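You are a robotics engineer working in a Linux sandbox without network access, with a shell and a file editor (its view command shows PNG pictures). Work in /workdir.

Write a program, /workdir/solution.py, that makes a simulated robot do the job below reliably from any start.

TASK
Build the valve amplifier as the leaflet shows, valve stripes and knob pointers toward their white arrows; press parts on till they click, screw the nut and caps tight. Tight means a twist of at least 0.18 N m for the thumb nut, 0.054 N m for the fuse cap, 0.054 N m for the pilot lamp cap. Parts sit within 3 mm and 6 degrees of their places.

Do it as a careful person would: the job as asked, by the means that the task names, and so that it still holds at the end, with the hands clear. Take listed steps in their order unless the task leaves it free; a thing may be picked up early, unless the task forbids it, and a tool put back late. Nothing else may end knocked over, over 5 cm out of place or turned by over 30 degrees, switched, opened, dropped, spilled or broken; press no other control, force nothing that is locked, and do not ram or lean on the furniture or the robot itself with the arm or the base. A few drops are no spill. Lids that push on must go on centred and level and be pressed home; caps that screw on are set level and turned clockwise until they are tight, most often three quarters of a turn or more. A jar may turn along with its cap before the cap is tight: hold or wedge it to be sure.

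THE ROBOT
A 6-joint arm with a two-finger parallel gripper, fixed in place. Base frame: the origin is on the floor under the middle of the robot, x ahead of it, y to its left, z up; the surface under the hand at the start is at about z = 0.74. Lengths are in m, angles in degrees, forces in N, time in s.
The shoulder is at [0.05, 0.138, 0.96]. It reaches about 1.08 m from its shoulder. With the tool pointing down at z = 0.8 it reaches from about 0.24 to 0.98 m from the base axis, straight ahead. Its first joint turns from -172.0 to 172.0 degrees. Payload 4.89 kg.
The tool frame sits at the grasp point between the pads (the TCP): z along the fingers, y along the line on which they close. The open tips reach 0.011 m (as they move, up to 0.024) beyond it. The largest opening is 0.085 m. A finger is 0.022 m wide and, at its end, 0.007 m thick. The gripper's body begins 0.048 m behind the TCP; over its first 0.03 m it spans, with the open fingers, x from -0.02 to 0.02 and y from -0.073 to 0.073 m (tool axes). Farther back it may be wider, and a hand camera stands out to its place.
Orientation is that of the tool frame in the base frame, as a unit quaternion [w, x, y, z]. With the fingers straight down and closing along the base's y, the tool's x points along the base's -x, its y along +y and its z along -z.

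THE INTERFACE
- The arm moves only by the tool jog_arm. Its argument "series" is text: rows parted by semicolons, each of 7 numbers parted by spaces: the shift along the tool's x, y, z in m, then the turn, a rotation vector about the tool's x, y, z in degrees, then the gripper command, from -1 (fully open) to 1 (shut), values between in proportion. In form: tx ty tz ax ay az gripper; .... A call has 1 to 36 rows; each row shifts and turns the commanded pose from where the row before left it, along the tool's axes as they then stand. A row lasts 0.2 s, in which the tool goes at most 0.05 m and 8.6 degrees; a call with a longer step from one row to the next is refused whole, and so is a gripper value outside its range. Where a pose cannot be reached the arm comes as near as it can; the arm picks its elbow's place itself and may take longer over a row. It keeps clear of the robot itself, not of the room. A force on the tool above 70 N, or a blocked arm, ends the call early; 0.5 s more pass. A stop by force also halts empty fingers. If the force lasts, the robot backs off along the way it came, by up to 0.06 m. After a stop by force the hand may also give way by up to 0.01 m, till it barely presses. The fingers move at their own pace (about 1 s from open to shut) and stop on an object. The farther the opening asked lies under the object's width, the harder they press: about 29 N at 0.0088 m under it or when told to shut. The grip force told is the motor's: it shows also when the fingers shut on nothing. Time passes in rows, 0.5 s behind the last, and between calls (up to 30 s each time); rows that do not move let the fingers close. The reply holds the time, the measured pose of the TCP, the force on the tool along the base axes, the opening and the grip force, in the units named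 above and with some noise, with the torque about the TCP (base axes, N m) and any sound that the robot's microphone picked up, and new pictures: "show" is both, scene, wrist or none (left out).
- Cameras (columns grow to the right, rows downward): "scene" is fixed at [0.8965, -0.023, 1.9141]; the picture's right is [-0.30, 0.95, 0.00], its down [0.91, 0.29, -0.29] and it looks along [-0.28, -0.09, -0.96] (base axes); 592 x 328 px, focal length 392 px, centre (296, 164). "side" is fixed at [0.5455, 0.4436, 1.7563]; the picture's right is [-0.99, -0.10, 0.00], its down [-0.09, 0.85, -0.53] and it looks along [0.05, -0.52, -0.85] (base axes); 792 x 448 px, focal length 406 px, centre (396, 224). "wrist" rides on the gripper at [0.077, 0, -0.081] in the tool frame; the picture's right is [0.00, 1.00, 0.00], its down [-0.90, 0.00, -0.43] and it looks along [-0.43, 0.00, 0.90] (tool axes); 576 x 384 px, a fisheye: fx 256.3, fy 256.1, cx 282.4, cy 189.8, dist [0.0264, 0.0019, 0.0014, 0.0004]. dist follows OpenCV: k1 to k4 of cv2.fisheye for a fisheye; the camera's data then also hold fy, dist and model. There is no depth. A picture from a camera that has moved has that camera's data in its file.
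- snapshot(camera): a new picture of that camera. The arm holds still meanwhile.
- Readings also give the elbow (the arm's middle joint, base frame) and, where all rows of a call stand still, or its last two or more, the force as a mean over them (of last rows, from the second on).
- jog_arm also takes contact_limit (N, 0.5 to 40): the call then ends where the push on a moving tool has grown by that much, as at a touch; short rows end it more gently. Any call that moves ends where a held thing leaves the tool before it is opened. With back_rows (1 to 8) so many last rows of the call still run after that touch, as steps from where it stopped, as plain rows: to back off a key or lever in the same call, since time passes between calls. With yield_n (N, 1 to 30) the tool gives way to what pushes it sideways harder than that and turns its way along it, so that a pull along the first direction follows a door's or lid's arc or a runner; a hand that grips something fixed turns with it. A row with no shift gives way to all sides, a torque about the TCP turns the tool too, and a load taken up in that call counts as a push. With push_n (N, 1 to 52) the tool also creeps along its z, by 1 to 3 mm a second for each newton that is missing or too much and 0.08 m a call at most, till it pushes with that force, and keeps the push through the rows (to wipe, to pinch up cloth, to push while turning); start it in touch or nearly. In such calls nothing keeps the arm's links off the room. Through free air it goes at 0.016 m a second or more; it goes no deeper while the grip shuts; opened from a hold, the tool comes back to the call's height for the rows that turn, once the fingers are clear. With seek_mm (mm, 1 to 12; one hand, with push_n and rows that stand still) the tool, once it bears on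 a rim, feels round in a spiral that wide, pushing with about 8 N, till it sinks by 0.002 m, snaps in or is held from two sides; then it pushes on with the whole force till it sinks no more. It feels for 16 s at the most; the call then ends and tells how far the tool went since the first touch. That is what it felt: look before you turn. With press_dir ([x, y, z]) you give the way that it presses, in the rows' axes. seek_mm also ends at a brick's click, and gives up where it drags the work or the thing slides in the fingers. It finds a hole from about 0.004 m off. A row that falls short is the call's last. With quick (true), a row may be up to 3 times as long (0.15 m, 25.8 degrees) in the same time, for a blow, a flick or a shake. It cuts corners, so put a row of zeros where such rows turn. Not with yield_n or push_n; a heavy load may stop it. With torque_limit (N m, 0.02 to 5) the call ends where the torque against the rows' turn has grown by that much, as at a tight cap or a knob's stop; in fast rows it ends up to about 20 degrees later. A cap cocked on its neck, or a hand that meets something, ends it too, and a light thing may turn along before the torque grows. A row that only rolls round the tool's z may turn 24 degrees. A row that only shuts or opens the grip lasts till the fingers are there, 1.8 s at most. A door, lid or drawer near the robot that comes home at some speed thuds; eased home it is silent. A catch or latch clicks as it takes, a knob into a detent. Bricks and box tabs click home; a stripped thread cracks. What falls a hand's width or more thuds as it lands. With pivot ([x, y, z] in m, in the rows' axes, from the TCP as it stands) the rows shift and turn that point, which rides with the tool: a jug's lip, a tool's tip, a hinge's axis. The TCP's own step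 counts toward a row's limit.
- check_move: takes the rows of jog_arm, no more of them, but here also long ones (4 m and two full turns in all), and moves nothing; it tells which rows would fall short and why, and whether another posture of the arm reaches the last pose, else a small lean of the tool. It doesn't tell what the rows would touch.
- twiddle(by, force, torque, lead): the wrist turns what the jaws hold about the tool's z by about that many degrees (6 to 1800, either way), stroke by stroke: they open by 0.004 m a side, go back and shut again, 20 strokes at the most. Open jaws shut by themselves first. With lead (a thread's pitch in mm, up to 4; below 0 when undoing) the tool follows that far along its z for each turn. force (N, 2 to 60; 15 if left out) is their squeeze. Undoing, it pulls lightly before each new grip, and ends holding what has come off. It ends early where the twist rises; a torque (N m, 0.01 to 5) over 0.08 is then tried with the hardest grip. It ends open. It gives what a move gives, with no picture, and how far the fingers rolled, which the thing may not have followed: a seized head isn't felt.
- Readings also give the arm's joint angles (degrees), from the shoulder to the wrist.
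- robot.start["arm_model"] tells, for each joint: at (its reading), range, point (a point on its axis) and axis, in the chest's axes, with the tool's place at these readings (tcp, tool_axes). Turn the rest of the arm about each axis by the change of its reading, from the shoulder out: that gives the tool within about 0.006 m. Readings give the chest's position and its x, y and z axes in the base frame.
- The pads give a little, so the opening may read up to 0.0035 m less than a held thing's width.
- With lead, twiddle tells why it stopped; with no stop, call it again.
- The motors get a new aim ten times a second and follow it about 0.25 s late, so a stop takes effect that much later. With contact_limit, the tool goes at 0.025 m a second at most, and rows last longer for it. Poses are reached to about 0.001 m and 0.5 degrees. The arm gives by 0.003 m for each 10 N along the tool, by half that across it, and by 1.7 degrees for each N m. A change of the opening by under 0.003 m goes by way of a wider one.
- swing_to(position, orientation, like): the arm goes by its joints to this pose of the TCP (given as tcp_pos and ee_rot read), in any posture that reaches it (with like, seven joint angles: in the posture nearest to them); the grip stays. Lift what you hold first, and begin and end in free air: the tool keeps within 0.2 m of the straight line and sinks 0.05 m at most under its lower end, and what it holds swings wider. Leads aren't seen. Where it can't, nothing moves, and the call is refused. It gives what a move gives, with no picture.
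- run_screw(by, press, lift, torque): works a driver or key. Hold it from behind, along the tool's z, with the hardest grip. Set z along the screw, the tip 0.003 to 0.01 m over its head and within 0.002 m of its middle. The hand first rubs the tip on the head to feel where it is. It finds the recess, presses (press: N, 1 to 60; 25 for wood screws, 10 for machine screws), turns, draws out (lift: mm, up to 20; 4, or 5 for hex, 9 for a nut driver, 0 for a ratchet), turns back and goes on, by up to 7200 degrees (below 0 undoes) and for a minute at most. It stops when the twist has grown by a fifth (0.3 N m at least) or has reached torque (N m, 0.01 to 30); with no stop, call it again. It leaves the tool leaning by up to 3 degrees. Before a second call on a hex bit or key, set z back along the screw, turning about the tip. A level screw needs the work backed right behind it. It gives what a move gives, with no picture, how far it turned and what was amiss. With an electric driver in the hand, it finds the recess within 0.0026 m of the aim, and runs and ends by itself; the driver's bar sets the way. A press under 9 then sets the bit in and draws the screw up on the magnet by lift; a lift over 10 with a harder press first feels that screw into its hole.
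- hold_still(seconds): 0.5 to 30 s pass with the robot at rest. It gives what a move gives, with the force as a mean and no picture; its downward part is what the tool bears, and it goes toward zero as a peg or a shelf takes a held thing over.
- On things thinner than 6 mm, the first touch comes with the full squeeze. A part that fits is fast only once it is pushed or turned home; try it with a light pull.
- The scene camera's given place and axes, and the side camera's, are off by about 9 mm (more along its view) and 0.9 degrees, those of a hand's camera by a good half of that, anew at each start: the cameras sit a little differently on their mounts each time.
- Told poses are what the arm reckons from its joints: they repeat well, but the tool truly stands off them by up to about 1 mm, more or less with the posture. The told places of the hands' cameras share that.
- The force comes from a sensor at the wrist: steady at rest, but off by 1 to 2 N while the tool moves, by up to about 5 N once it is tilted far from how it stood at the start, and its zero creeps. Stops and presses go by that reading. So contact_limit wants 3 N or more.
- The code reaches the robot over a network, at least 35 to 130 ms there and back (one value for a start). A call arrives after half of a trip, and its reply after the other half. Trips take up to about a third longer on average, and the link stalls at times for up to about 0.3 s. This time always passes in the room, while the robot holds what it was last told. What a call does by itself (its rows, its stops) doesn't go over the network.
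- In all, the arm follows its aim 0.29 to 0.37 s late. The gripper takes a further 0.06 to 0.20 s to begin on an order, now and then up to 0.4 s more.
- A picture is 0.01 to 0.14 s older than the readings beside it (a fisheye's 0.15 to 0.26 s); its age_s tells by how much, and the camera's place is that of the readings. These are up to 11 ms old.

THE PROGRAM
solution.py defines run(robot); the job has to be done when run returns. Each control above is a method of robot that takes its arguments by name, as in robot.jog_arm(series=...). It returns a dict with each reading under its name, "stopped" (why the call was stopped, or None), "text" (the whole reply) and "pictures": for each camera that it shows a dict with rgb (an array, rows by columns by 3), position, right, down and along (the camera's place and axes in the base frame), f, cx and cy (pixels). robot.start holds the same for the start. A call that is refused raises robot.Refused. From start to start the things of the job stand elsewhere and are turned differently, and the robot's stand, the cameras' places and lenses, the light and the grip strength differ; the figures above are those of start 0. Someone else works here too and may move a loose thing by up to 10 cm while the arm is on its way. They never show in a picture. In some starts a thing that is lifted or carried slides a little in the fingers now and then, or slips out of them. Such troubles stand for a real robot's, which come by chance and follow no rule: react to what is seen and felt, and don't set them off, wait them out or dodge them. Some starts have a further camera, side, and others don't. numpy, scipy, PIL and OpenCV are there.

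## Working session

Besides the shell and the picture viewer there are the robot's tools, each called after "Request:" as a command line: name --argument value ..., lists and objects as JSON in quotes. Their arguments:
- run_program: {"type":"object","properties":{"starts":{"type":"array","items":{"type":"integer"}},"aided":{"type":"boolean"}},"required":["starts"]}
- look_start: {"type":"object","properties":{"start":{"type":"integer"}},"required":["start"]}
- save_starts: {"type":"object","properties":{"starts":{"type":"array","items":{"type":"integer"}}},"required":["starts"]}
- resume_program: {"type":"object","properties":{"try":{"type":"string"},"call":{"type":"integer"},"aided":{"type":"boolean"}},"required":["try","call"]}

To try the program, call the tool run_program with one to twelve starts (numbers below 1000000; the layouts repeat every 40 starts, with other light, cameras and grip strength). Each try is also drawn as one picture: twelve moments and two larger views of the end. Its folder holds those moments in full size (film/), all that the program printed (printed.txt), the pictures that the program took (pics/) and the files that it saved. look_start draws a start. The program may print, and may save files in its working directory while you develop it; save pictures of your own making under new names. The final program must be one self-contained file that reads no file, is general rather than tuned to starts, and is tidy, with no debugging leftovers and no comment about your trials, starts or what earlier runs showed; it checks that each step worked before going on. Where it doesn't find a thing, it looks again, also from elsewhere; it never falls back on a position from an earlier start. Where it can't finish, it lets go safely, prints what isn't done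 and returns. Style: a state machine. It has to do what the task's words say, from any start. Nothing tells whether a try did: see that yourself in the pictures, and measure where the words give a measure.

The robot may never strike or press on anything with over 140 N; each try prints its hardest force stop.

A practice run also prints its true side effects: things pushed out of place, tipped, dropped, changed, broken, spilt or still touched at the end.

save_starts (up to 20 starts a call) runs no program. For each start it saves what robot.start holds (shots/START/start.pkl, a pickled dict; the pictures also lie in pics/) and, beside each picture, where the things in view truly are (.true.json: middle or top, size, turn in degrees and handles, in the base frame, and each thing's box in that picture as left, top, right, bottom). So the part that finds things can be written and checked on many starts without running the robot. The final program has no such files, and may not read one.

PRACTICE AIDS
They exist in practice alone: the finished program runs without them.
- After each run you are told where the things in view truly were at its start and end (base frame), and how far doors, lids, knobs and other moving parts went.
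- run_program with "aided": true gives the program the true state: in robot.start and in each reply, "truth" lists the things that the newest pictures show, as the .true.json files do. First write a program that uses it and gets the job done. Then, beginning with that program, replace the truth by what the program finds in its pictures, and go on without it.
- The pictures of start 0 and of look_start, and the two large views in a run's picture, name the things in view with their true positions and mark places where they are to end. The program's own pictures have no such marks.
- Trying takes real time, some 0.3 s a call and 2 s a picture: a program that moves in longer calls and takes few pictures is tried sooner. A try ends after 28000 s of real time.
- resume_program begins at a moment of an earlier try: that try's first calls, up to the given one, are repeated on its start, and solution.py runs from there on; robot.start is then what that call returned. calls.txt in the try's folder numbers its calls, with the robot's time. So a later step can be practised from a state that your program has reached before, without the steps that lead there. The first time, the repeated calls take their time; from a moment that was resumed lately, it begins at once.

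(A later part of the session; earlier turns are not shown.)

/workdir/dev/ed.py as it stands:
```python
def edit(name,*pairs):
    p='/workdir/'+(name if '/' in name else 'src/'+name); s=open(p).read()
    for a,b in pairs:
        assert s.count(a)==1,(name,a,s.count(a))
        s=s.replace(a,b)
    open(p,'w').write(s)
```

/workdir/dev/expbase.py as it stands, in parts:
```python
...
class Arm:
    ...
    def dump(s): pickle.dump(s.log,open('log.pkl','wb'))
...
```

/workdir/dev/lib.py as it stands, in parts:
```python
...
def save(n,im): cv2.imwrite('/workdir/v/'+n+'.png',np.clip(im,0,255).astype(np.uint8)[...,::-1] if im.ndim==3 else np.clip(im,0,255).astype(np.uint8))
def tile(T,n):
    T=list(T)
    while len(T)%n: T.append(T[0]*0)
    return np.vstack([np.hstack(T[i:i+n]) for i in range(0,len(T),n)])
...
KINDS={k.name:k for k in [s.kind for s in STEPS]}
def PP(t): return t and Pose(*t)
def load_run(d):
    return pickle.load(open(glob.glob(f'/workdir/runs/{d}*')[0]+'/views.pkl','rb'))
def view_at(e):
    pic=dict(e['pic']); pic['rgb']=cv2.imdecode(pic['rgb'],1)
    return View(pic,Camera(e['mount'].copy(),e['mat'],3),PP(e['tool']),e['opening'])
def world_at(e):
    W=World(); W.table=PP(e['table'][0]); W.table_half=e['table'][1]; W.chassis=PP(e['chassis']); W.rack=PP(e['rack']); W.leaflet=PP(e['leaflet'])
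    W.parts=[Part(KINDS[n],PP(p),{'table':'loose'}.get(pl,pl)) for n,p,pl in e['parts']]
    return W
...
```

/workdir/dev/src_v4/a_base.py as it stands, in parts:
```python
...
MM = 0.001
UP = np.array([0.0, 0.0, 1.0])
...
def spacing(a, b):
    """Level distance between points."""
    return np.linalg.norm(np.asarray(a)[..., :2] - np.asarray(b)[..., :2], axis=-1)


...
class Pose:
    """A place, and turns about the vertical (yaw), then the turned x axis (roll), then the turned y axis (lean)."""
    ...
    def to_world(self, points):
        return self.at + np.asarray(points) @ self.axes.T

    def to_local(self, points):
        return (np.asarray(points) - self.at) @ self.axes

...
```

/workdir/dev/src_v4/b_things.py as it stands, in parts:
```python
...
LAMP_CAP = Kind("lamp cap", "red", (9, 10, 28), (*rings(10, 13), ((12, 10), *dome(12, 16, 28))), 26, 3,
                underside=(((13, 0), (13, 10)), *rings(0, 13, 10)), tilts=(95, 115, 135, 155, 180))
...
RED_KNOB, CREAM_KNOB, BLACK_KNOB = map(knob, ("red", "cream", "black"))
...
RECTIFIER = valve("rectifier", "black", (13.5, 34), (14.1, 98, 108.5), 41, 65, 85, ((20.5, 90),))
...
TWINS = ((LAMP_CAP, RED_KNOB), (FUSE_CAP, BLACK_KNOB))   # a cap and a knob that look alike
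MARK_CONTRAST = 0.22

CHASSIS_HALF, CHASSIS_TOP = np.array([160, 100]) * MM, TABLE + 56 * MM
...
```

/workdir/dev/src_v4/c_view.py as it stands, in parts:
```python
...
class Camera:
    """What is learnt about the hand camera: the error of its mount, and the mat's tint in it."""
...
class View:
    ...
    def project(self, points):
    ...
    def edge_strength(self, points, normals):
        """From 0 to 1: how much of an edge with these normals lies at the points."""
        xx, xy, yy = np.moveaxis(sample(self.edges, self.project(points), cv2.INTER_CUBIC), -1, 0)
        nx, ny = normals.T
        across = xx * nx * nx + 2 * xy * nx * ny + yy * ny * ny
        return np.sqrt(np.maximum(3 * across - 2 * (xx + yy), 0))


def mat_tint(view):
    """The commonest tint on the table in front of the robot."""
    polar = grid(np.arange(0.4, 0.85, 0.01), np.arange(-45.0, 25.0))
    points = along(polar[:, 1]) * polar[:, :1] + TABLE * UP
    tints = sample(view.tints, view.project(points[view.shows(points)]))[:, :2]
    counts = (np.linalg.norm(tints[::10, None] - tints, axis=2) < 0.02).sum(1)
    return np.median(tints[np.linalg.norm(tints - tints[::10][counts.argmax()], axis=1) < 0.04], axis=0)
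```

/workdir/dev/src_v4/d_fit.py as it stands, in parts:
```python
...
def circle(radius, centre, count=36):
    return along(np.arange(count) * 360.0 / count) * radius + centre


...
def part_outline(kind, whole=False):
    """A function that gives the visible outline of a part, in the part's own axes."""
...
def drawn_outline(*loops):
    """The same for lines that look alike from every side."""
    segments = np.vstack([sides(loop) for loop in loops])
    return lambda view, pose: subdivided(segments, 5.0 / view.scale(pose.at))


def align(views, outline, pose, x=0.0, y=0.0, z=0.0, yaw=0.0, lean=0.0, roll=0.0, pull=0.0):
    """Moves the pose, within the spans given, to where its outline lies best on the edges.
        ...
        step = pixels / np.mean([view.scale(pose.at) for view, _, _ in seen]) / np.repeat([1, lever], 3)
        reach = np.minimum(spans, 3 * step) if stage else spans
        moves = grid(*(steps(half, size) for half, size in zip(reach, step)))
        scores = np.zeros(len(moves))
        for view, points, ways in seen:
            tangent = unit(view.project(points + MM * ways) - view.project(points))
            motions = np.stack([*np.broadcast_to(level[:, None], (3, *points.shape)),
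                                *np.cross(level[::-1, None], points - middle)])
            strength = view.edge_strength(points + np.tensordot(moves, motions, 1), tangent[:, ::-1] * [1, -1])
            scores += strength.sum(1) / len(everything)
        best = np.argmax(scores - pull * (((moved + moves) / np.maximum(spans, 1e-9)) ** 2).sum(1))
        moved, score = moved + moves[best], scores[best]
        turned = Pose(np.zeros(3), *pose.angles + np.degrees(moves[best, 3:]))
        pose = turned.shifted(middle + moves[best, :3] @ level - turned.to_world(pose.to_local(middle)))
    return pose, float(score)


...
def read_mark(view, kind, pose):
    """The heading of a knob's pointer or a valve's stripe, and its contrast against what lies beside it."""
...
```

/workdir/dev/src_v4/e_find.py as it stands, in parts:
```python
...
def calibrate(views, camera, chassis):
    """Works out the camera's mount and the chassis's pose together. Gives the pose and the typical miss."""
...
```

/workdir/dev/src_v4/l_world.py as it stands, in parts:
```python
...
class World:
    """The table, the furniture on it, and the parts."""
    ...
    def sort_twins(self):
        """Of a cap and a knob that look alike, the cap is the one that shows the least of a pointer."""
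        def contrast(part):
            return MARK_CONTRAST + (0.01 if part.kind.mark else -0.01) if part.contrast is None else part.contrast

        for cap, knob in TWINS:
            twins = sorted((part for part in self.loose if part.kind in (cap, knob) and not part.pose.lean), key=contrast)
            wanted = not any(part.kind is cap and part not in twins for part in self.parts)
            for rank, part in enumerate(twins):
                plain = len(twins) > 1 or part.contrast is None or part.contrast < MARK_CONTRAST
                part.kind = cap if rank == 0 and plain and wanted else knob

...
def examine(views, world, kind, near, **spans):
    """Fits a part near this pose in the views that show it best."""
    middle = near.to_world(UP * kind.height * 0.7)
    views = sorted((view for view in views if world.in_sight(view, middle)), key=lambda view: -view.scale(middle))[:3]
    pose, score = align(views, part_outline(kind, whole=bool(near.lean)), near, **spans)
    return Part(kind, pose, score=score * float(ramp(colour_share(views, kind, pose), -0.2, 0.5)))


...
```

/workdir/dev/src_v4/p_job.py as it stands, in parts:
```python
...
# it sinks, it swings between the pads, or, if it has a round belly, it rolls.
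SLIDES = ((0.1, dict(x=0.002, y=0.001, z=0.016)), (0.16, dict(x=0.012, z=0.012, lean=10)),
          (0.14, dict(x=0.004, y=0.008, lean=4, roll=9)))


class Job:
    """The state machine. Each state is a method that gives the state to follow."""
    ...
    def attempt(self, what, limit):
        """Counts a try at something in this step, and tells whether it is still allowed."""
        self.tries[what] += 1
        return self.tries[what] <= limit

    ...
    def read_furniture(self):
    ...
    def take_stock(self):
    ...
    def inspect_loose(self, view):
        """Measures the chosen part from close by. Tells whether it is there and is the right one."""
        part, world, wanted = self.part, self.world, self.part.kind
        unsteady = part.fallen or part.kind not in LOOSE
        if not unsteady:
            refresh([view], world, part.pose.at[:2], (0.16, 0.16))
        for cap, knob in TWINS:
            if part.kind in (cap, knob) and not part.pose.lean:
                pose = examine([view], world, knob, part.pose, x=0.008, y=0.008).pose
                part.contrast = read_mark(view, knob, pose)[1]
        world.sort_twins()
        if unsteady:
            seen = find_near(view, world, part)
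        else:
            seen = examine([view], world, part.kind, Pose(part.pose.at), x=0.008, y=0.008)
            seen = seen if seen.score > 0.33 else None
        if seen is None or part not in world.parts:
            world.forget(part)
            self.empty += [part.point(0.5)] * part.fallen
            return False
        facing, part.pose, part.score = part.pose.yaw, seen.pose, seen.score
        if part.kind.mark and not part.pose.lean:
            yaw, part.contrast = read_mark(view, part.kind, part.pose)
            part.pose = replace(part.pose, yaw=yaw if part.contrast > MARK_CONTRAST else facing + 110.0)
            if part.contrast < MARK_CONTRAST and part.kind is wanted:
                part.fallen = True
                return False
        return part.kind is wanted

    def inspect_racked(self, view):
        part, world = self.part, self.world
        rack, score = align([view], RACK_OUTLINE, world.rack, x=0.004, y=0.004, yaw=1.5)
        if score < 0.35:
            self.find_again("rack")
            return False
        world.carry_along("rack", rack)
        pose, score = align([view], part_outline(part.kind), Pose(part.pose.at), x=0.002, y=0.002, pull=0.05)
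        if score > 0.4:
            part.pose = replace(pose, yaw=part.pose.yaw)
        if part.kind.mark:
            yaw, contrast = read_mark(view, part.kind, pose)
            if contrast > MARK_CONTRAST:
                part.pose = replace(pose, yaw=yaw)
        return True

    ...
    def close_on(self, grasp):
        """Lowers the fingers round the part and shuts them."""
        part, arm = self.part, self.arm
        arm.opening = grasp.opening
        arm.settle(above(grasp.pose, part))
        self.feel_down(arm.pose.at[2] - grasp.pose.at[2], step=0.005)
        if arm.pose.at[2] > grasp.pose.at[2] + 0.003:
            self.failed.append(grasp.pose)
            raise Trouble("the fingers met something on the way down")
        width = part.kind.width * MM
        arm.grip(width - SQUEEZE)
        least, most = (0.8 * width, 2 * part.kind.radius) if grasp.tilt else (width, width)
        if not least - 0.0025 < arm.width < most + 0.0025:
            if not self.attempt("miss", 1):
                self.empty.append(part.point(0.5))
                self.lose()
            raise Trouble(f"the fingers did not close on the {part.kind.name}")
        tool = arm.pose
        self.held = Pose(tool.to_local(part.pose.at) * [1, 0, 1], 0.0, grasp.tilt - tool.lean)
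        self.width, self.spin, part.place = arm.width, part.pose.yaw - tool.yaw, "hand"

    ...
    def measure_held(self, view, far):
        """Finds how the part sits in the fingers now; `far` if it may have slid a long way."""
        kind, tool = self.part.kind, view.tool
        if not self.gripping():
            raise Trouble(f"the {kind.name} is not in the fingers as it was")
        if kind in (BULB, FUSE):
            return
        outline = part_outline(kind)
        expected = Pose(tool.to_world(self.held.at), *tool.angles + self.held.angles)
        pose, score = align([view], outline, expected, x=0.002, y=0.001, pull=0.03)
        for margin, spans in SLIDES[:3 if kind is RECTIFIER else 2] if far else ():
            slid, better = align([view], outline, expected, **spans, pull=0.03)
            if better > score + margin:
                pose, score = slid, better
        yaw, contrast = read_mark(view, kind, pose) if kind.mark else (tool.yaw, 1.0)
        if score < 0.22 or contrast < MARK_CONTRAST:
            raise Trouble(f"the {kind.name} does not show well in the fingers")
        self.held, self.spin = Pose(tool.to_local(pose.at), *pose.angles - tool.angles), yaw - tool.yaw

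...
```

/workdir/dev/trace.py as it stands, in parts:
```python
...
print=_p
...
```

View /workdir/v/a.png

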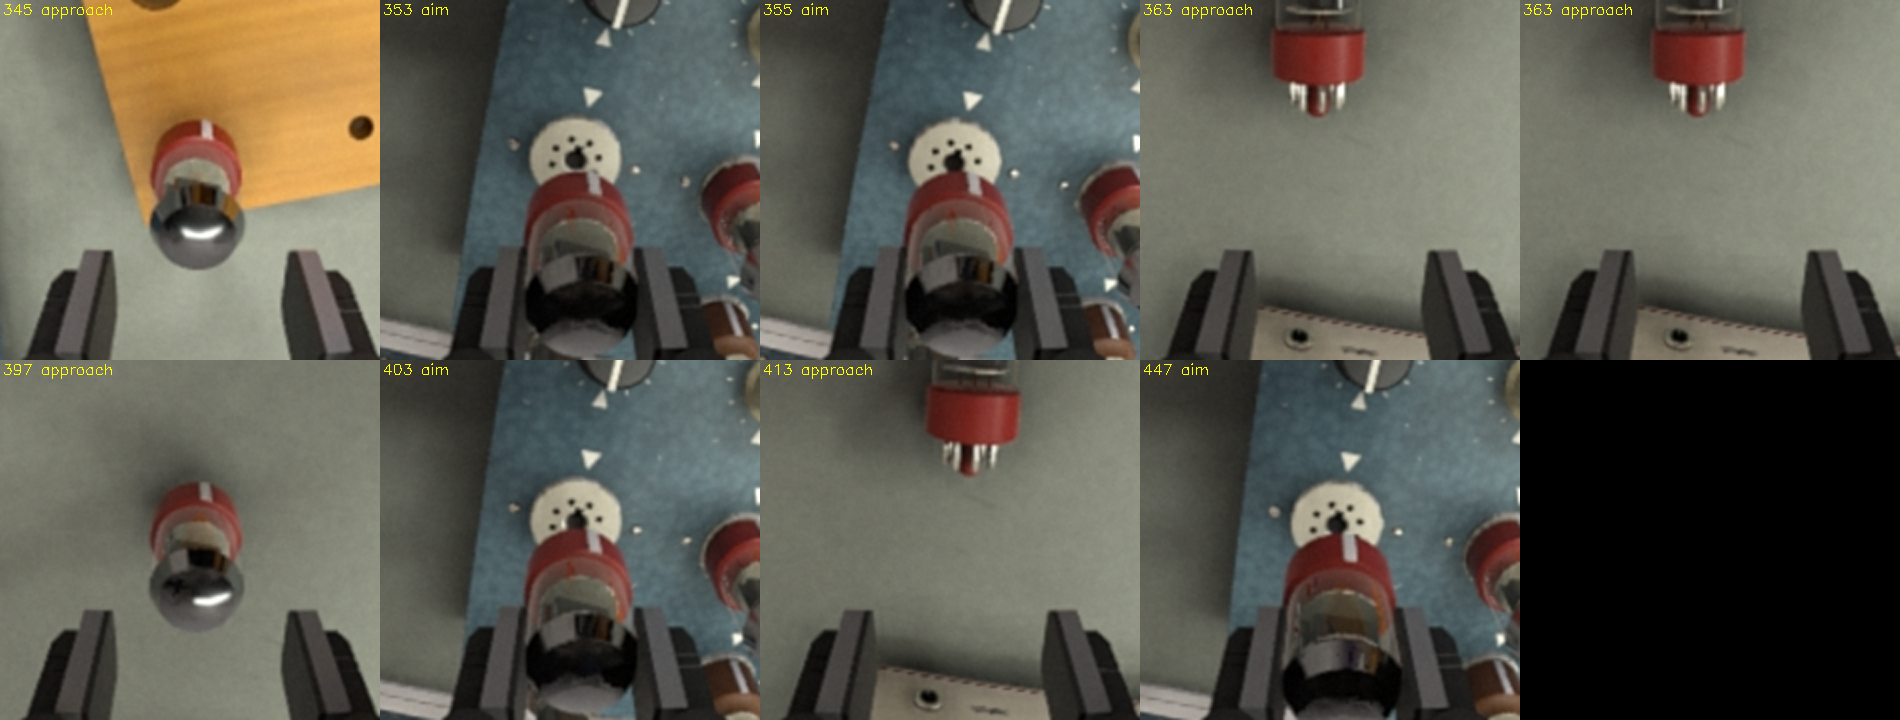

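```bash
cd /workdir && cat > dev/vslide.py <<'E'
exec(open('/workdir/dev/lib.py').read())
rows=[]
for d in sorted(glob.glob('runs/02[0-9]_*'))+sorted(glob.glob('runs/03[0-9]_*')):
    try: R=pickle.load(open(d+'/views.pkl','rb'))
    except Exception: continue
    for e in R:
        if e['state']!='aim' or not e['held'] or not e['part'] or 'valve' not in e['part'][0]: continue
        kind=KINDS[e['part'][0]]; v=view_at(e); tool=v.tool; held=PP(e['held'])
        ex=Pose(tool.to_world(held.at),*tool.angles+held.angles); o=part_outline(kind)
        C=[align([v],o,ex,x=0.002,y=0.001,pull=0.03)]+[align([v],o,ex,**s,pull=0.03) for _,s in SLIDES[:3 if kind is RECTIFIER else 2]]
        cs=[read_mark(v,kind,p)[1] for p,_ in C]
        tr=None
        for t in e['truth'] or []:
            if t['name']==kind.name and np.linalg.norm(np.array(t['centre'])-ex.to_world(UP*kind.height/2))<0.025: tr=ex.to_local(np.array(t['centre']))*1e3
        rows.append((d,e['n'],kind.name,[(ex.to_local(p.at)*1e3,p.lean-ex.lean,s,c) for (p,s),c in zip(C,cs)],tr))
pickle.dump(rows,open('dev/vslide.pkl','wb'))
E
python3 - <<'E'
import pickle,glob
R=pickle.load(open(glob.glob('/workdir/runs/027_start32')[0]+'/views.pkl','rb'))
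print([ {k:t[k] for k in t} for t in R[60]['truth']][:2])
E
cat > dev/mem.py <<'E'
exec(open('/workdir/dev/lib.py').read())
import resource
def m(s): print(s, resource.getrusage(resource.RUSAGE_SELF).ru_maxrss//1024,'MB', round(time.process_time(),1),flush=True)
m('import'); R=load_run(sys.argv[1]); S=[e for e in R if e['state']=='survey']; C=[e for e in R if e['state']=='calibrate']; del R
cam=Camera()
def V(e):
    v=view_at(e); v.camera=cam; return v
class A: pose=None
job=Job.__new__(Job); job.world=World(); job.camera=cam; job.views=[V(e) for e in S]; cam.mat=mat_tint(job.views[0]); m('views')
job.read_furniture(); m('furniture')
ch=job.world.chassis; views=[v for v in job.views if spacing(v.at,ch.at)<0.35]+[V(e) for e in C]
job.world.chassis,miss=calibrate(views,cam,ch); cam.doubt=3; m('calibrate'); del views
job.take_stock(); m('stock'); print(miss,[(p.kind.name,round(p.score,2)) for p in job.world.loose])
E
python3 dev/mem.py 028_start43
```

```text
[{'name': 'amplifier chassis', 'centre': [0.628, -0.071, 0.793], 'size': [0.32, 0.2, 0.106], 'yaw': -87.0, 'tilt': 0, 'foot_top_z': [0.74, 0.846]}, {'name': 'ring transformer', 'centre': [0.682, 0.046, 0.812], 'size': [0.058, 0.058, 0.03], 'yaw': 83.0, 'tilt': 0, 'foot_top_z': [0.797, 0.827]}]
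import 95 MB 0.7
views 137 MB 0.8
furniture 348 MB 7.8
calibrate 831 MB 18.8
stock 831 MB 25.2
0.10441457132932896 [('transformer', 0.82), ('shield', 0.78), ('capacitor', 0.7), ('fuse cap', 0.69), ('thumb nut', 0.65), ('cream knob', 0.65), ('lamp cap', 0.63), ('capacitor', 0.61), ('cream knob', 0.59), ('red knob', 0.52), ('black knob', 0.52), ('shield', 0.49)]
```

```bash
cd /workdir && cat dev/ed.py && python3 - <<'E'
exec(open('/workdir/dev/ed.py').read())
edit('d_fit.py',("""            strength = view.edge_strength(points + np.tensordot(moves, motions, 1), tangent[:, ::-1] * [1, -1])
            scores += strength.sum(1) / len(everything)
""","""            normals = tangent[:, ::-1] * [1, -1]
            for batch in np.array_split(np.arange(len(moves)), 1 + len(moves) // 400):
                strength = view.edge_strength(points + np.tensordot(moves[batch], motions, 1), normals)
                scores[batch] += strength.sum(1) / len(everything)
"""))
E
python3 dev/mem.py 028_start43; time python3 dev/vslide.py
```

```text
def edit(name,*pairs):
    p='/workdir/'+(name if '/' in name else 'src/'+name); s=open(p).read()
    for a,b in pairs:
        assert s.count(a)==1,(name,a,s.count(a))
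        s=s.replace(a,b)
    open(p,'w').write(s)
import 95 MB 0.5
views 133 MB 0.6
furniture 309 MB 6.3
calibrate 394 MB 14.4
stock 394 MB 20.2
0.10441457132932896 [('transformer', 0.82), ('shield', 0.78), ('capacitor', 0.7), ('fuse cap', 0.69), ('thumb nut', 0.65), ('cream knob', 0.65), ('lamp cap', 0.63), ('capacitor', 0.61), ('cream knob', 0.59), ('red knob', 0.52), ('black knob', 0.52), ('shield', 0.49)]
real	0m34.990s
user	1m5.356s
sys	0m0.791s
```

```bash
cd /workdir && python3 - <<'E'
import pickle,numpy as np
rows=pickle.load(open('dev/vslide.pkl','rb')); print(len(rows))
M=[0,0.1,0.16,0.14]
c0=np.array([r[3][0][3] for r in rows]); print('c0 pct',np.percentile(c0,[1,3,5,10,25,50,90]).round(2))
for d,n,k,C,tr in rows:
    def pick(w):
        b=0
        for i in range(1,len(C)):
            if C[i][2]+w*min(C[i][3],0.7)>C[b][2]+w*min(C[b][3],0.7)+M[i]: b=i
        return b
    odd=pick(0)!=pick(0.3) or pick(0) or (tr is not None and abs(tr[0])+abs(tr[2]-{'small valve':35.7,'power valve':46.7,'rectifier valve':54.2}[k])>5) or C[0][3]<0.4
    if odd: print(d[5:],n,k[:5],pick(0),pick(0.3),None if tr is None else tr.round(1),' | '.join(f'{p[0]:.1f},{p[1]:.1f},{p[2]:.1f} l{l:.1f} s{s:.2f} c{c:.2f}' for p,l,s,c in C))
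E
```

```text
203
c0 pct [0.16 0.44 0.79 0.84 0.96 1.09 1.39]
022_start3 815 power 0 0 [-0.6 -0.8 46.2] 0.7,-1.0,-0.0 l0.0 s0.48 c0.37 | 0.4,-1.0,0.4 l0.0 s0.47 c0.38 | -1.2,-0.0,-4.1 l8.8 s0.41 c0.08
023_start0 319 recti 3 3 [-0.2  1.  55.6] -0.3,-0.5,0.0 l0.0 s0.24 c0.73 | 0.3,-1.2,1.3 l0.0 s0.28 c0.77 | 16.1,-0.0,-3.0 l-7.3 s0.33 c-0.03 | 0.9,5.5,0.1 l0.5 s0.57 c1.25
023_start0 321 recti 3 3 [-0.7  0.5 55.6] -0.1,-0.5,0.0 l0.0 s0.24 c1.14 | -0.0,-0.5,-0.1 l0.0 s0.24 c1.14 | 15.4,0.0,-6.7 l-3.3 s0.35 c-0.11 | 1.2,5.4,0.1 l0.5 s0.56 c1.12
024_start19 361 power 0 1 [ 0.3  0.4 45. ] -0.6,0.3,-0.0 l0.0 s0.42 c0.20 | 1.4,0.3,-1.7 l0.0 s0.49 c0.83 | 1.9,-0.0,0.1 l-2.1 s0.54 c0.86
024_start23 301 recti 3 3 [-1.   1.5 55.8] 1.8,1.2,-0.0 l0.0 s0.27 c0.77 | 1.6,1.2,0.5 l0.0 s0.26 c0.74 | 8.9,0.0,7.3 l-8.1 s0.33 c-0.11 | 2.0,5.3,0.2 l-0.2 s0.49 c0.86
024_start23 303 recti 1 1 [-2.3  0.9 56.2] 0.5,-0.2,-0.0 l0.0 s0.47 c0.88 | -1.9,-0.0,2.5 l0.0 s0.59 c0.88 | -2.2,-0.0,2.5 l0.2 s0.60 c0.88 | -1.4,-0.1,-0.1 l2.1 s0.49 c0.88
028_start44 353 small 0 0 None 0.7,0.3,0.0 l0.0 s0.44 c0.16 | 0.3,0.2,0.6 l0.0 s0.44 c0.18 | 0.5,-0.0,-1.8 l2.1 s0.45 c0.11
028_start44 355 small 0 2 None 0.2,0.2,-0.0 l0.0 s0.43 c0.14 | -0.3,0.3,1.2 l0.0 s0.43 c0.11 | 3.8,0.0,-4.3 l-5.8 s0.48 c0.96
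028_start44 403 small 0 2 None 0.1,0.4,0.0 l0.0 s0.43 c0.16 | 0.1,0.4,0.0 l0.0 s0.43 c0.16 | 4.0,0.0,-5.9 l-4.8 s0.46 c0.95
028_start44 405 small 0 2 None 0.4,0.5,0.0 l0.0 s0.40 c0.15 | 0.3,0.4,0.2 l0.0 s0.39 c0.15 | 4.3,0.0,-5.1 l-5.2 s0.43 c0.93
```

```bash
cd /workdir && sed -e "s/'valve' not in e/'knob' not in e/; s/vslide.pkl/kslide.pkl/" dev/vslide.py > dev/kslide.py && python3 dev/kslide.py && python3 - <<'E'
import pickle,numpy as np
rows=pickle.load(open('dev/kslide.pkl','rb')); print(len(rows))
M=[0,0.1,0.16,0.14]
c0=np.array([r[3][0][3] for r in rows]); print('c0 pct',np.percentile(c0,[1,3,5,10,25,50,90]).round(2))
for d,n,k,C,tr in rows:
    def pick(w):
        b=0
        for i in range(1,len(C)):
            if C[i][2]+w*min(C[i][3],0.7)>C[b][2]+w*min(C[b][3],0.7)+M[i]: b=i
        return b
    odd=pick(0)!=pick(0.3) or pick(0) or (tr is not None and abs(tr[0])+abs(tr[2]-10)>4) or C[0][3]<0.4
    if odd: print(d[5:],n,k[:5],pick(0),pick(0.3),None if tr is None else tr.round(1),' | '.join(f'{p[0]:.1f},{p[1]:.1f},{p[2]:.1f} l{l:.1f} s{s:.2f} c{c:.2f}' for p,l,s,c in C))
E
```

```text
230
c0 pct [0.31 0.41 0.43 0.55 0.63 0.82 1.09]
022_start2 358 cream 1 1 [-1.1 -0.3 14.7] 1.6,0.2,-0.0 l0.0 s0.28 c0.64 | -2.1,-0.4,4.2 l0.0 s0.49 c0.65 | -2.8,-0.0,4.8 l0.9 s0.49 c0.65
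022_start7 284 cream 0 0 [ 0.7 -0.7  9.7] 0.6,0.1,-0.0 l0.0 s0.53 c0.39 | 0.0,0.2,0.7 l0.0 s0.54 c0.40 | 0.1,-0.0,0.7 l-0.7 s0.55 c0.40
023_start10 243 cream 0 0 [-0.9  0.1  9.9] -0.5,0.2,0.0 l0.0 s0.45 c0.29 | -0.3,0.1,-0.4 l0.0 s0.44 c0.27 | -0.5,-0.0,-0.2 l0.7 s0.44 c0.28
023_start16 194 cream 0 0 [-0.6  0.1 10.7] 0.6,0.5,0.0 l0.0 s0.55 c0.37 | -0.1,0.6,0.8 l0.0 s0.57 c0.37 | -0.5,-0.0,0.9 l0.6 s0.50 c0.37
024_start19 175 red k 1 1 [-3.4 -0.8 14.9] 0.6,-0.4,0.0 l0.0 s0.36 c0.42 | -2.2,0.1,3.0 l0.0 s0.52 c0.45 | -2.5,0.0,4.1 l-5.3 s0.64 c0.53
025_start25 147 red k 0 0 [-0.4  0.3 10.3] 0.8,-0.6,-0.0 l0.0 s0.59 c0.36 | 0.6,-0.5,0.2 l0.0 s0.59 c0.36 | 1.8,-0.0,-0.6 l-1.8 s0.56 c0.36
027_start36 229 black 1 1 [-11.    0.    4.2] -1.3,0.1,-0.0 l0.0 s0.14 c-0.06 | -2.5,0.4,-16.8 l0.0 s0.31 c0.72 | -11.7,0.0,-6.3 l1.9 s0.41 c1.14
027_start36 240 black 2 2 [-8.5 -0.6 20.7] 0.1,-0.3,0.0 l0.0 s0.34 c0.66 | -0.0,-0.3,0.2 l0.0 s0.34 c0.74 | -6.7,0.1,9.8 l-4.8 s0.54 c1.14
028_start44 156 red k 0 0 None -0.2,0.3,0.0 l0.0 s0.57 c0.25 | -0.2,0.2,0.1 l0.0 s0.57 c0.25 | -0.1,-0.0,0.1 l-0.7 s0.57 c0.26
```

```bash
cd /workdir && python3 - <<'E'
exec(open('/workdir/dev/ed.py').read())
edit('p_job.py',("""SLIDES = ((0.1, dict(x=0.002, y=0.001, z=0.016)), (0.16, dict(x=0.012, z=0.012, lean=10)),
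          (0.14, dict(x=0.004, y=0.008, lean=4, roll=9)))
""","""STAYS, SINKS = (0.0, dict(x=0.002, y=0.001)), (0.1, dict(x=0.002, y=0.001, z=0.016))
SWINGS, ROLLS = (0.16, dict(x=0.012, z=0.012, lean=10)), (0.14, dict(x=0.004, y=0.008, lean=4, roll=9))
"""),
("""        outline = part_outline(kind)
        expected = Pose(tool.to_world(self.held.at), *tool.angles + self.held.angles)
        pose, score = align([view], outline, expected, x=0.002, y=0.001, pull=0.03)
        for margin, spans in SLIDES[:3 if kind is RECTIFIER else 2] if far else ():
            slid, better = align([view], outline, expected, **spans, pull=0.03)
            if better > score + margin:
                pose, score = slid, better
        yaw, contrast = read_mark(view, kind, pose) if kind.mark else (tool.yaw, 1.0)
""","""        expected, fits = Pose(tool.to_world(self.held.at), *tool.angles + self.held.angles), []
        for margin, spans in [STAYS] + [SINKS, SWINGS] * far + [ROLLS] * (far and kind is RECTIFIER):
            pose, score = align([view], part_outline(kind), expected, **spans, pull=0.03)
            yaw, contrast = read_mark(view, kind, pose) if kind.mark else (tool.yaw, 1.0)
            fits.append((score - margin + 0.3 * min(contrast, 0.7), pose, score, yaw, contrast))
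        _, pose, score, yaw, contrast = max(fits, key=lambda fit: fit[0])
"""))
E
python3 - <<'E'
exec(open('/workdir/dev/lib.py').read())
T=[]
for r,n in (('028_start44',156),('023_start10',243),('025_start25',147),('023_start16',194),('022_start7',284)):
    R=load_run(r); e=min(R,key=lambda e:abs(e['n']-n)); v=view_at(e)
    im=cv2.resize(v.rgb[190:280,240:330],None,fx=4,fy=4,interpolation=cv2.INTER_CUBIC); T.append(im)
save('a',tile(T,5))
E
grep -h -A3 "cap approach" runs/02[5-8]*/trace.txt | grep mark | sed 's/.* c//' | sort -n | awk '{printf "%s ",$1}'
```

```text
-0.41 -0.19 -0.14 -0.06 -0.06 -0.05 -0.04 -0.04 -0.04 -0.04 -0.04 -0.03 -0.03 -0.03 -0.03 -0.03 -0.03 -0.03 -0.02 -0.02 -0.02 -0.02 -0.02 -0.02 -0.02 -0.02 -0.02 -0.01 -0.01 -0.01 -0.01 -0.01 -0.01 -0.01 -0.01 -0.01 -0.01 -0.01 -0.01 -0.01 -0.00 -0.00 -0.00 0.00 0.01 0.01 0.11 0.12 0.17 0.18 0.22 0.22 0.22 0.23 0.24 0.25 0.25 0.26 0.26 0.26 0.27 0.27 0.28 0.30 0.30 0.34 0.34 0.35 0.35 0.36 0.44 0.44 0.47 0.47 0.55 0.55 0.56 0.56 0.58 0.58 
```

View /workdir/v/a.png

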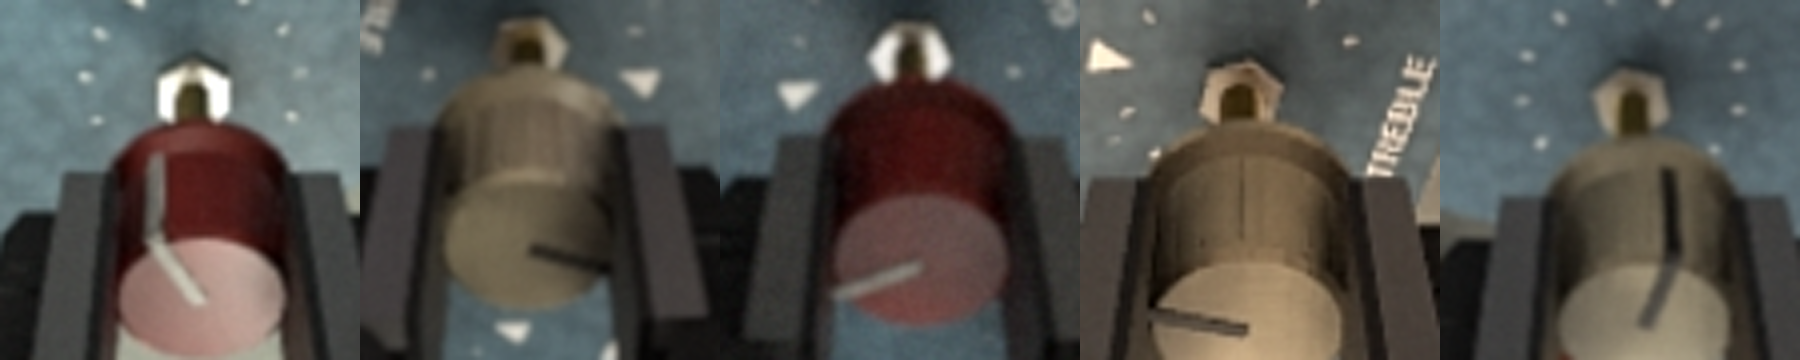

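```bash
cd /workdir && python3 - <<'E'
exec(open('/workdir/dev/lib.py').read())
import re
rows=[]
for d in sorted(glob.glob('runs/02[2-8]_*')):
    try: R=pickle.load(open(d+'/views.pkl','rb'))
    except Exception: continue
    for e in R:
        if e['state']!='approach' or not e['part']: continue
        name,p,pl=e['part']; p=PP(p)
        if p.lean or not('knob' in name or 'cap' in name.split()): continue
        k={'lamp cap':RED_KNOB,'fuse cap':BLACK_KNOB}.get(name,KINDS[name]); v=view_at(e); W=world_at(e)
        f=examine([v],W,k,p,x=0.008,y=0.008)
        if f.score<0.25: continue
        a,c=read_mark(v,k,f.pose)
        if 0.03<c<0.27:
            q=v.project(f.pose.to_world(UP*0.015)); im=cv2.resize(cv2.getRectSubPix(v.rgb,(56,56),tuple(q)),None,fx=3,fy=3,interpolation=cv2.INTER_CUBIC)
            cv2.putText(im,f'{c:.2f} {d[-2:]} {name[:6]}',(2,12),0,0.45,(255,255,0),1); rows.append((c,im))
rows.sort(key=lambda r:r[0]); save('a',tile([r[1] for r in rows],10)); print(len(rows))
E
```

```text
21
```

View /workdir/v/a.png

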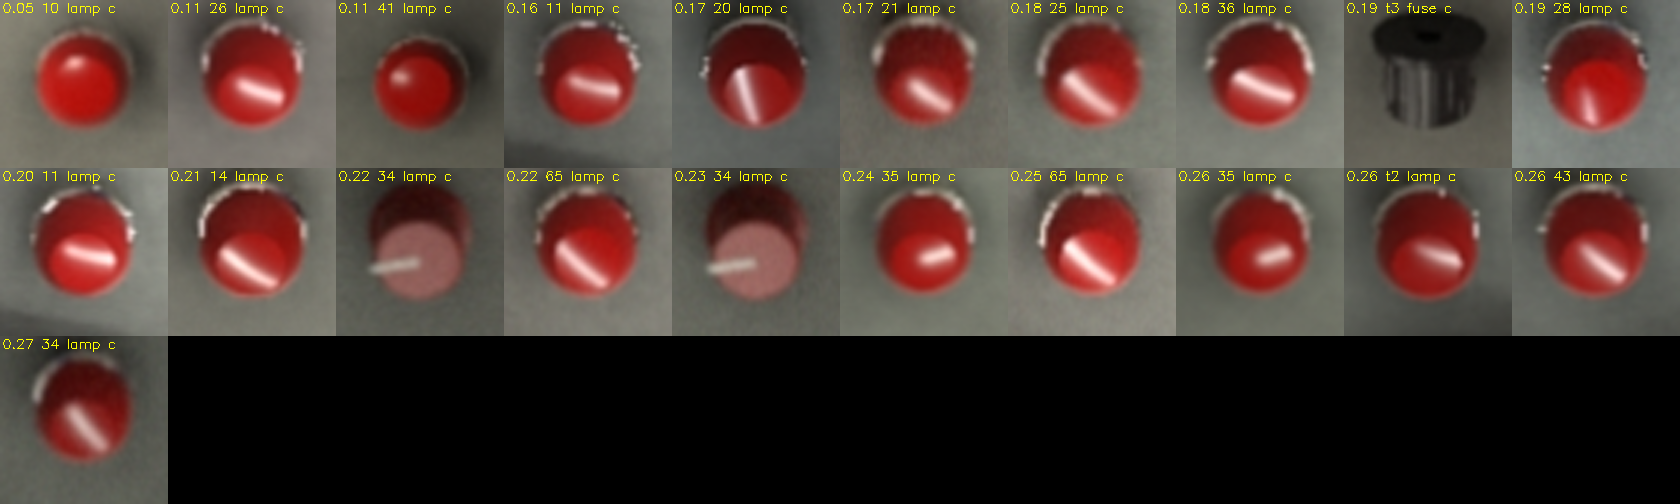

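```bash
cd /workdir && cat > dev/twin.py <<'E'
exec(open('/workdir/dev/lib.py').read())
rows=[]
for d in sorted(glob.glob('runs/02[2-9]_*')):
    try: R=pickle.load(open(d+'/views.pkl','rb'))
    except Exception: continue
    for i,e in enumerate(R):
        if e['state']!='approach' or not e['part']: continue
        name,p,pl=e['part']; p=PP(p)
        if p.lean or name not in('lamp cap','red knob','fuse cap','black knob'): continue
        cap,k=TWINS[0] if name in('lamp cap','red knob') else TWINS[1]; v=view_at(e); W=world_at(e)
        f=examine([v],W,k,p,x=0.008,y=0.008); g=examine([v],W,cap,p,x=0.008,y=0.008)
        if max(f.score,g.score)<0.33: continue
        a,c=read_mark(v,k,f.pose)
        top=align([v],drawn_outline(circle(0.0097,UP*0.02)),f.pose,x=0.0007,y=0.0007)[1]
        rows.append((d,e['n'],name,f.score,g.score,c,top))
pickle.dump(rows,open('dev/twin.pkl','wb'))
import matplotlib
E
python3 dev/twin.py 2>&1 | tail -1; python3 - <<'E'
import pickle,numpy as np,cv2
rows=pickle.load(open('/workdir/dev/twin.pkl','rb'))
im=np.full((520,1500,3),255,np.uint8)
for j,names in enumerate((('lamp cap','red knob'),('fuse cap','black knob'))):
  for d,n,name,f,g,c,top in rows:
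    if name in names:
        col=(0,0,255) if name==names[0] else (255,0,0)
        cv2.circle(im,(int(j*750+350+(f-g)*800),int(420-c*280)),3,col,-1)
  cv2.line(im,(j*750+350,0),(j*750+350,520),(0,0,0)); cv2.line(im,(0,420),(1500,420),(0,0,0)); cv2.line(im,(0,420-62),(1500,420-62),(150,150,150))
cv2.imwrite('/workdir/v/a.png',im)
for name in('lamp cap','red knob','fuse cap','black knob'):
    A=np.array([(f-g,c,top) for d,n,m,f,g,c,top in rows if m==name]); print(name,len(A)); print(np.percentile(A,[0,2,5,50,95,98,100],axis=0).round(2).T)
E
```

```text
ModuleNotFoundError: No module named 'matplotlib'
lamp cap 74
[[-0.21 -0.16 -0.14 -0.06  0.06  0.09  0.11]
 [-0.42 -0.34 -0.14  0.03  0.56  0.62  0.83]
 [ 0.38  0.4   0.43  0.53  0.75  0.79  0.82]]
red knob 60
[[-0.19 -0.11 -0.09  0.    0.1   0.14  0.18]
 [-0.08  0.35  0.38  0.69  0.88  0.95  1.  ]
 [ 0.47  0.48  0.5   0.57  0.76  0.83  0.89]]
fuse cap 51
[[-0.32 -0.32 -0.31 -0.27 -0.06  0.19  0.28]
 [-0.04 -0.04 -0.03 -0.01  0.01  0.67  0.84]
 [ 0.48  0.52  0.53  0.58  0.66  0.7   0.72]]
black knob 64
[[-0.02  0.    0.01  0.15  0.23  0.25  0.26]
 [ 0.3   0.32  0.35  0.68  1.03  1.06  1.15]
 [ 0.37  0.37  0.38  0.5   0.65  0.65  0.76]]
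```

View /workdir/v/a.png

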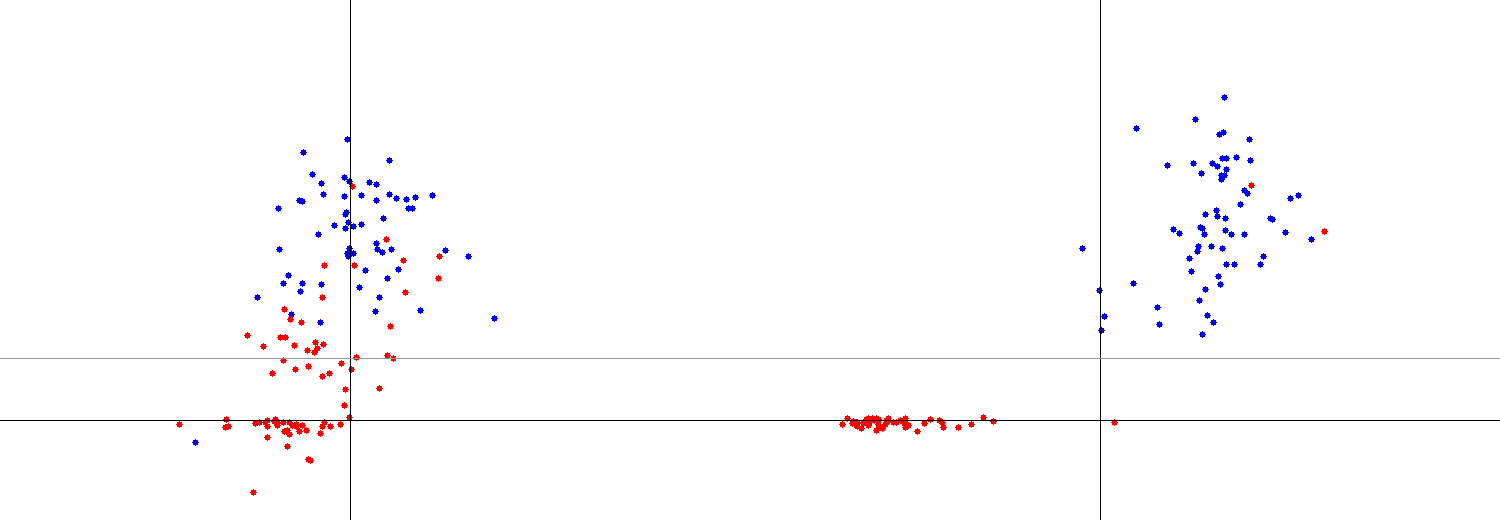

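```bash
cd /workdir && python3 - <<'E'
exec(open('/workdir/dev/ed.py').read())
edit('b_things.py',("MARK_CONTRAST = 0.22\n","""TWIN_CONTRAST = 0.22                                      # a pointer stands out more than this, a cap's top less
LEGIBLE = {"pointer": 0.11, "stripe": 0.22, "": 0.0}      # the least contrast at which a mark can be read
"""))
edit('l_world.py',("return MARK_CONTRAST + (0.01","return TWIN_CONTRAST + (0.01"),("part.contrast < MARK_CONTRAST","part.contrast < TWIN_CONTRAST"))
edit('p_job.py',("""            part.pose = replace(part.pose, yaw=yaw if part.contrast > MARK_CONTRAST else facing + 110.0)
            if part.contrast < MARK_CONTRAST and part.kind is wanted:
                part.fallen = True
                return False
""","""            legible = part.contrast > LEGIBLE[part.kind.mark]
            part.pose = replace(part.pose, yaw=yaw if legible else facing + 110.0)
            if not legible and part.kind is wanted:
                part.fallen = True
                return False
"""),
("            if contrast > MARK_CONTRAST:\n","            if contrast > LEGIBLE[part.kind.mark]:\n"),
("contrast < MARK_CONTRAST:\n            raise","contrast < LEGIBLE[kind.mark]:\n            raise"),
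("""            if not self.attempt("miss", 1):
""","""            if part.kind is LAMP_CAP and not grasp.tilt and abs(arm.width - RED_KNOB.width * MM) < 0.0015:
                part.contrast = np.inf   # its width tells that it is the knob
            elif not self.attempt("miss", 1):
"""))
E
grep -n MARK_CONTRAST src/*.py dev/trace.py dev/xslip.py; grep -B1 -A12 "lamp cap pick #124" runs/027_start34/trace.txt | cut -c1-140; for r in 028_start65:12 028_start41:0 028_start41:19 028_start43:2 028_start71:19; do python3 dev/seg.py ${r%:*} ${r#*:}; done
```

```text
      mark -79.2 c0.22
5 lamp cap pick #124 t417 r339 at[0.607 -0.564 0.843] y58 l-0 w41.9 part[0.605 -0.567 0.740] s0.52
      settle n3 e[0.5 0.2 -1.0] -0.0 -0.0
      down 74.2 went[0.2 -0.2 -72.3]
   TROUBLE the fingers did not close on the lamp cap
5 lamp cap recover #129 t426 r343 at[0.606 -0.567 0.768] y58 l-0 w21.8
5 lamp cap approach #131 t431 r344 at[0.606 -0.567 0.899] y58 l-0 w30.1 part[0.605 -0.567 0.740] s0.52
      mark -79.4 c0.23
5 lamp cap pick #133 t434 r347 at[0.606 -0.568 0.843] y58 l0 w41.9 part[0.606 -0.568 0.740] s0.51
      settle n3 e[0.1 -0.5 -0.7] -0.0 0.3
      down 74.5 went[0.3 0.4 -75.0]
   TROUBLE the fingers did not close on the lamp cap
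5 lamp cap recover #138 t443 r350 at[0.606 -0.568 0.766] y58 l0 w21.8
5 lamp cap search #140 t448 r352 at[0.606 -0.568 0.900] y58 l0 w30.1
028_start65 12 : approa246[.661 -.570 .740].64 pick248(y-59 l-12) <the fingers did not close on the capacitor> approa253[.661 -.571 .740].76 approa255[.727 -.567 .740].72 pick257(y-64 l-12) set_do263 approa268[.670 -.390 .740].76 pick270(y-64 l-0) aim274 insert276 press278 releas279 check281
028_start41 0 : survey0 calibr13 take_s29 approa29[.784 -.232 .740].80 pick31(y109 l-0) <the fingers did not close on the transformer> approa38[.786 -.233 .740].66 approa40[.726 -.312 .740].70 pick42(y79 l0) aim46 insert48 releas50 check52
028_start41 19 : approa389[.623 -.503 .740].45 search391 approa393[.955 -.534 .740].66 pick395(y-49 l-38) set_do399 approa405[.710 -.320 .740].65 pick407(y-49 l-0) aim413 insert415 press420 releas422 check424
028_start43 2 : approa61[.517 -.261 .740].65 pick63(y-16 l-0) <the fingers did not close on the thumb nut> approa68[.517 -.262 .740].80 approa70[.457 -.301 .740].63 pick72(y-16 l-0) aim78 insert80 screw84 releas87 check89
028_start71 19 : search359 approa361[.764 -.663 .740].74 pick363(y-41 l-22) set_do369 approa376[.615 -.440 .740].79 pick378(y-41 l0) aim382 insert384 press388 releas389 check391
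```

```bash
cd /workdir && grep -h " twi " runs/028_start58/trace.txt runs/028_start60/trace.txt | cut -c1-260; grep -h " twi " runs/02[3-8]*/trace.txt | sed 's/.*h-\?[0-9.]* \(.*\) rolled.*/\1/' | sed 's/[0-9.]\+/N/g' | cut -c1-150 | sort | uniq -c | sort -rn | head; grep -h "heard" runs/02[3-8]*/trace.txt | sed 's/.*heard=//' | cut -d' ' -f1-3 | sed 's/rolled.*//' | sort | uniq -c
```

```text
      #85 twi F[-0.1 -0.2 0.0] w37.6 h37.4  rolled=1080.0
      #86 twi F[0.4 -0.1 0.3] w37.6 h36.4  rolled=930.0
      #87 twi F[0.4 0.2 0.4] w37.6 h36.6 the twist at the wrist rose to the torque asked for rolled=129.0
      #139 twi F[0.4 0.6 0.2] w39.6 h7.6 the twist at the wrist rose to the torque asked for rolled=704.0
      #171 twi F[0.2 0.2 0.4] w32.0 h16.3 the twist at the wrist rose to the torque asked for rolled=743.0
      #73 twi F[-0.1 -0.4 -0.3] w37.4 h35.8  rolled=1080.0
      #74 twi F[-0.2 -0.2 0.1] w37.1 h33.4  rolled=940.0
      #75 twi F[-0.5 -0.3 0.3] w37.1 h33.3 the twist at the wrist rose to the torque asked for rolled=129.0
      #129 twi F[0.2 0.0 0.7] w39.8 h7.7 the twist at the wrist rose to the torque asked for rolled=705.0
      #146 twi F[0.7 -0.2 0.6] w32.0 h16.5 the twist at the wrist rose to the torque asked for rolled=701.0
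    115 the twist at the wrist rose to the torque asked for
     77 
    497 snap
      1 thud
```

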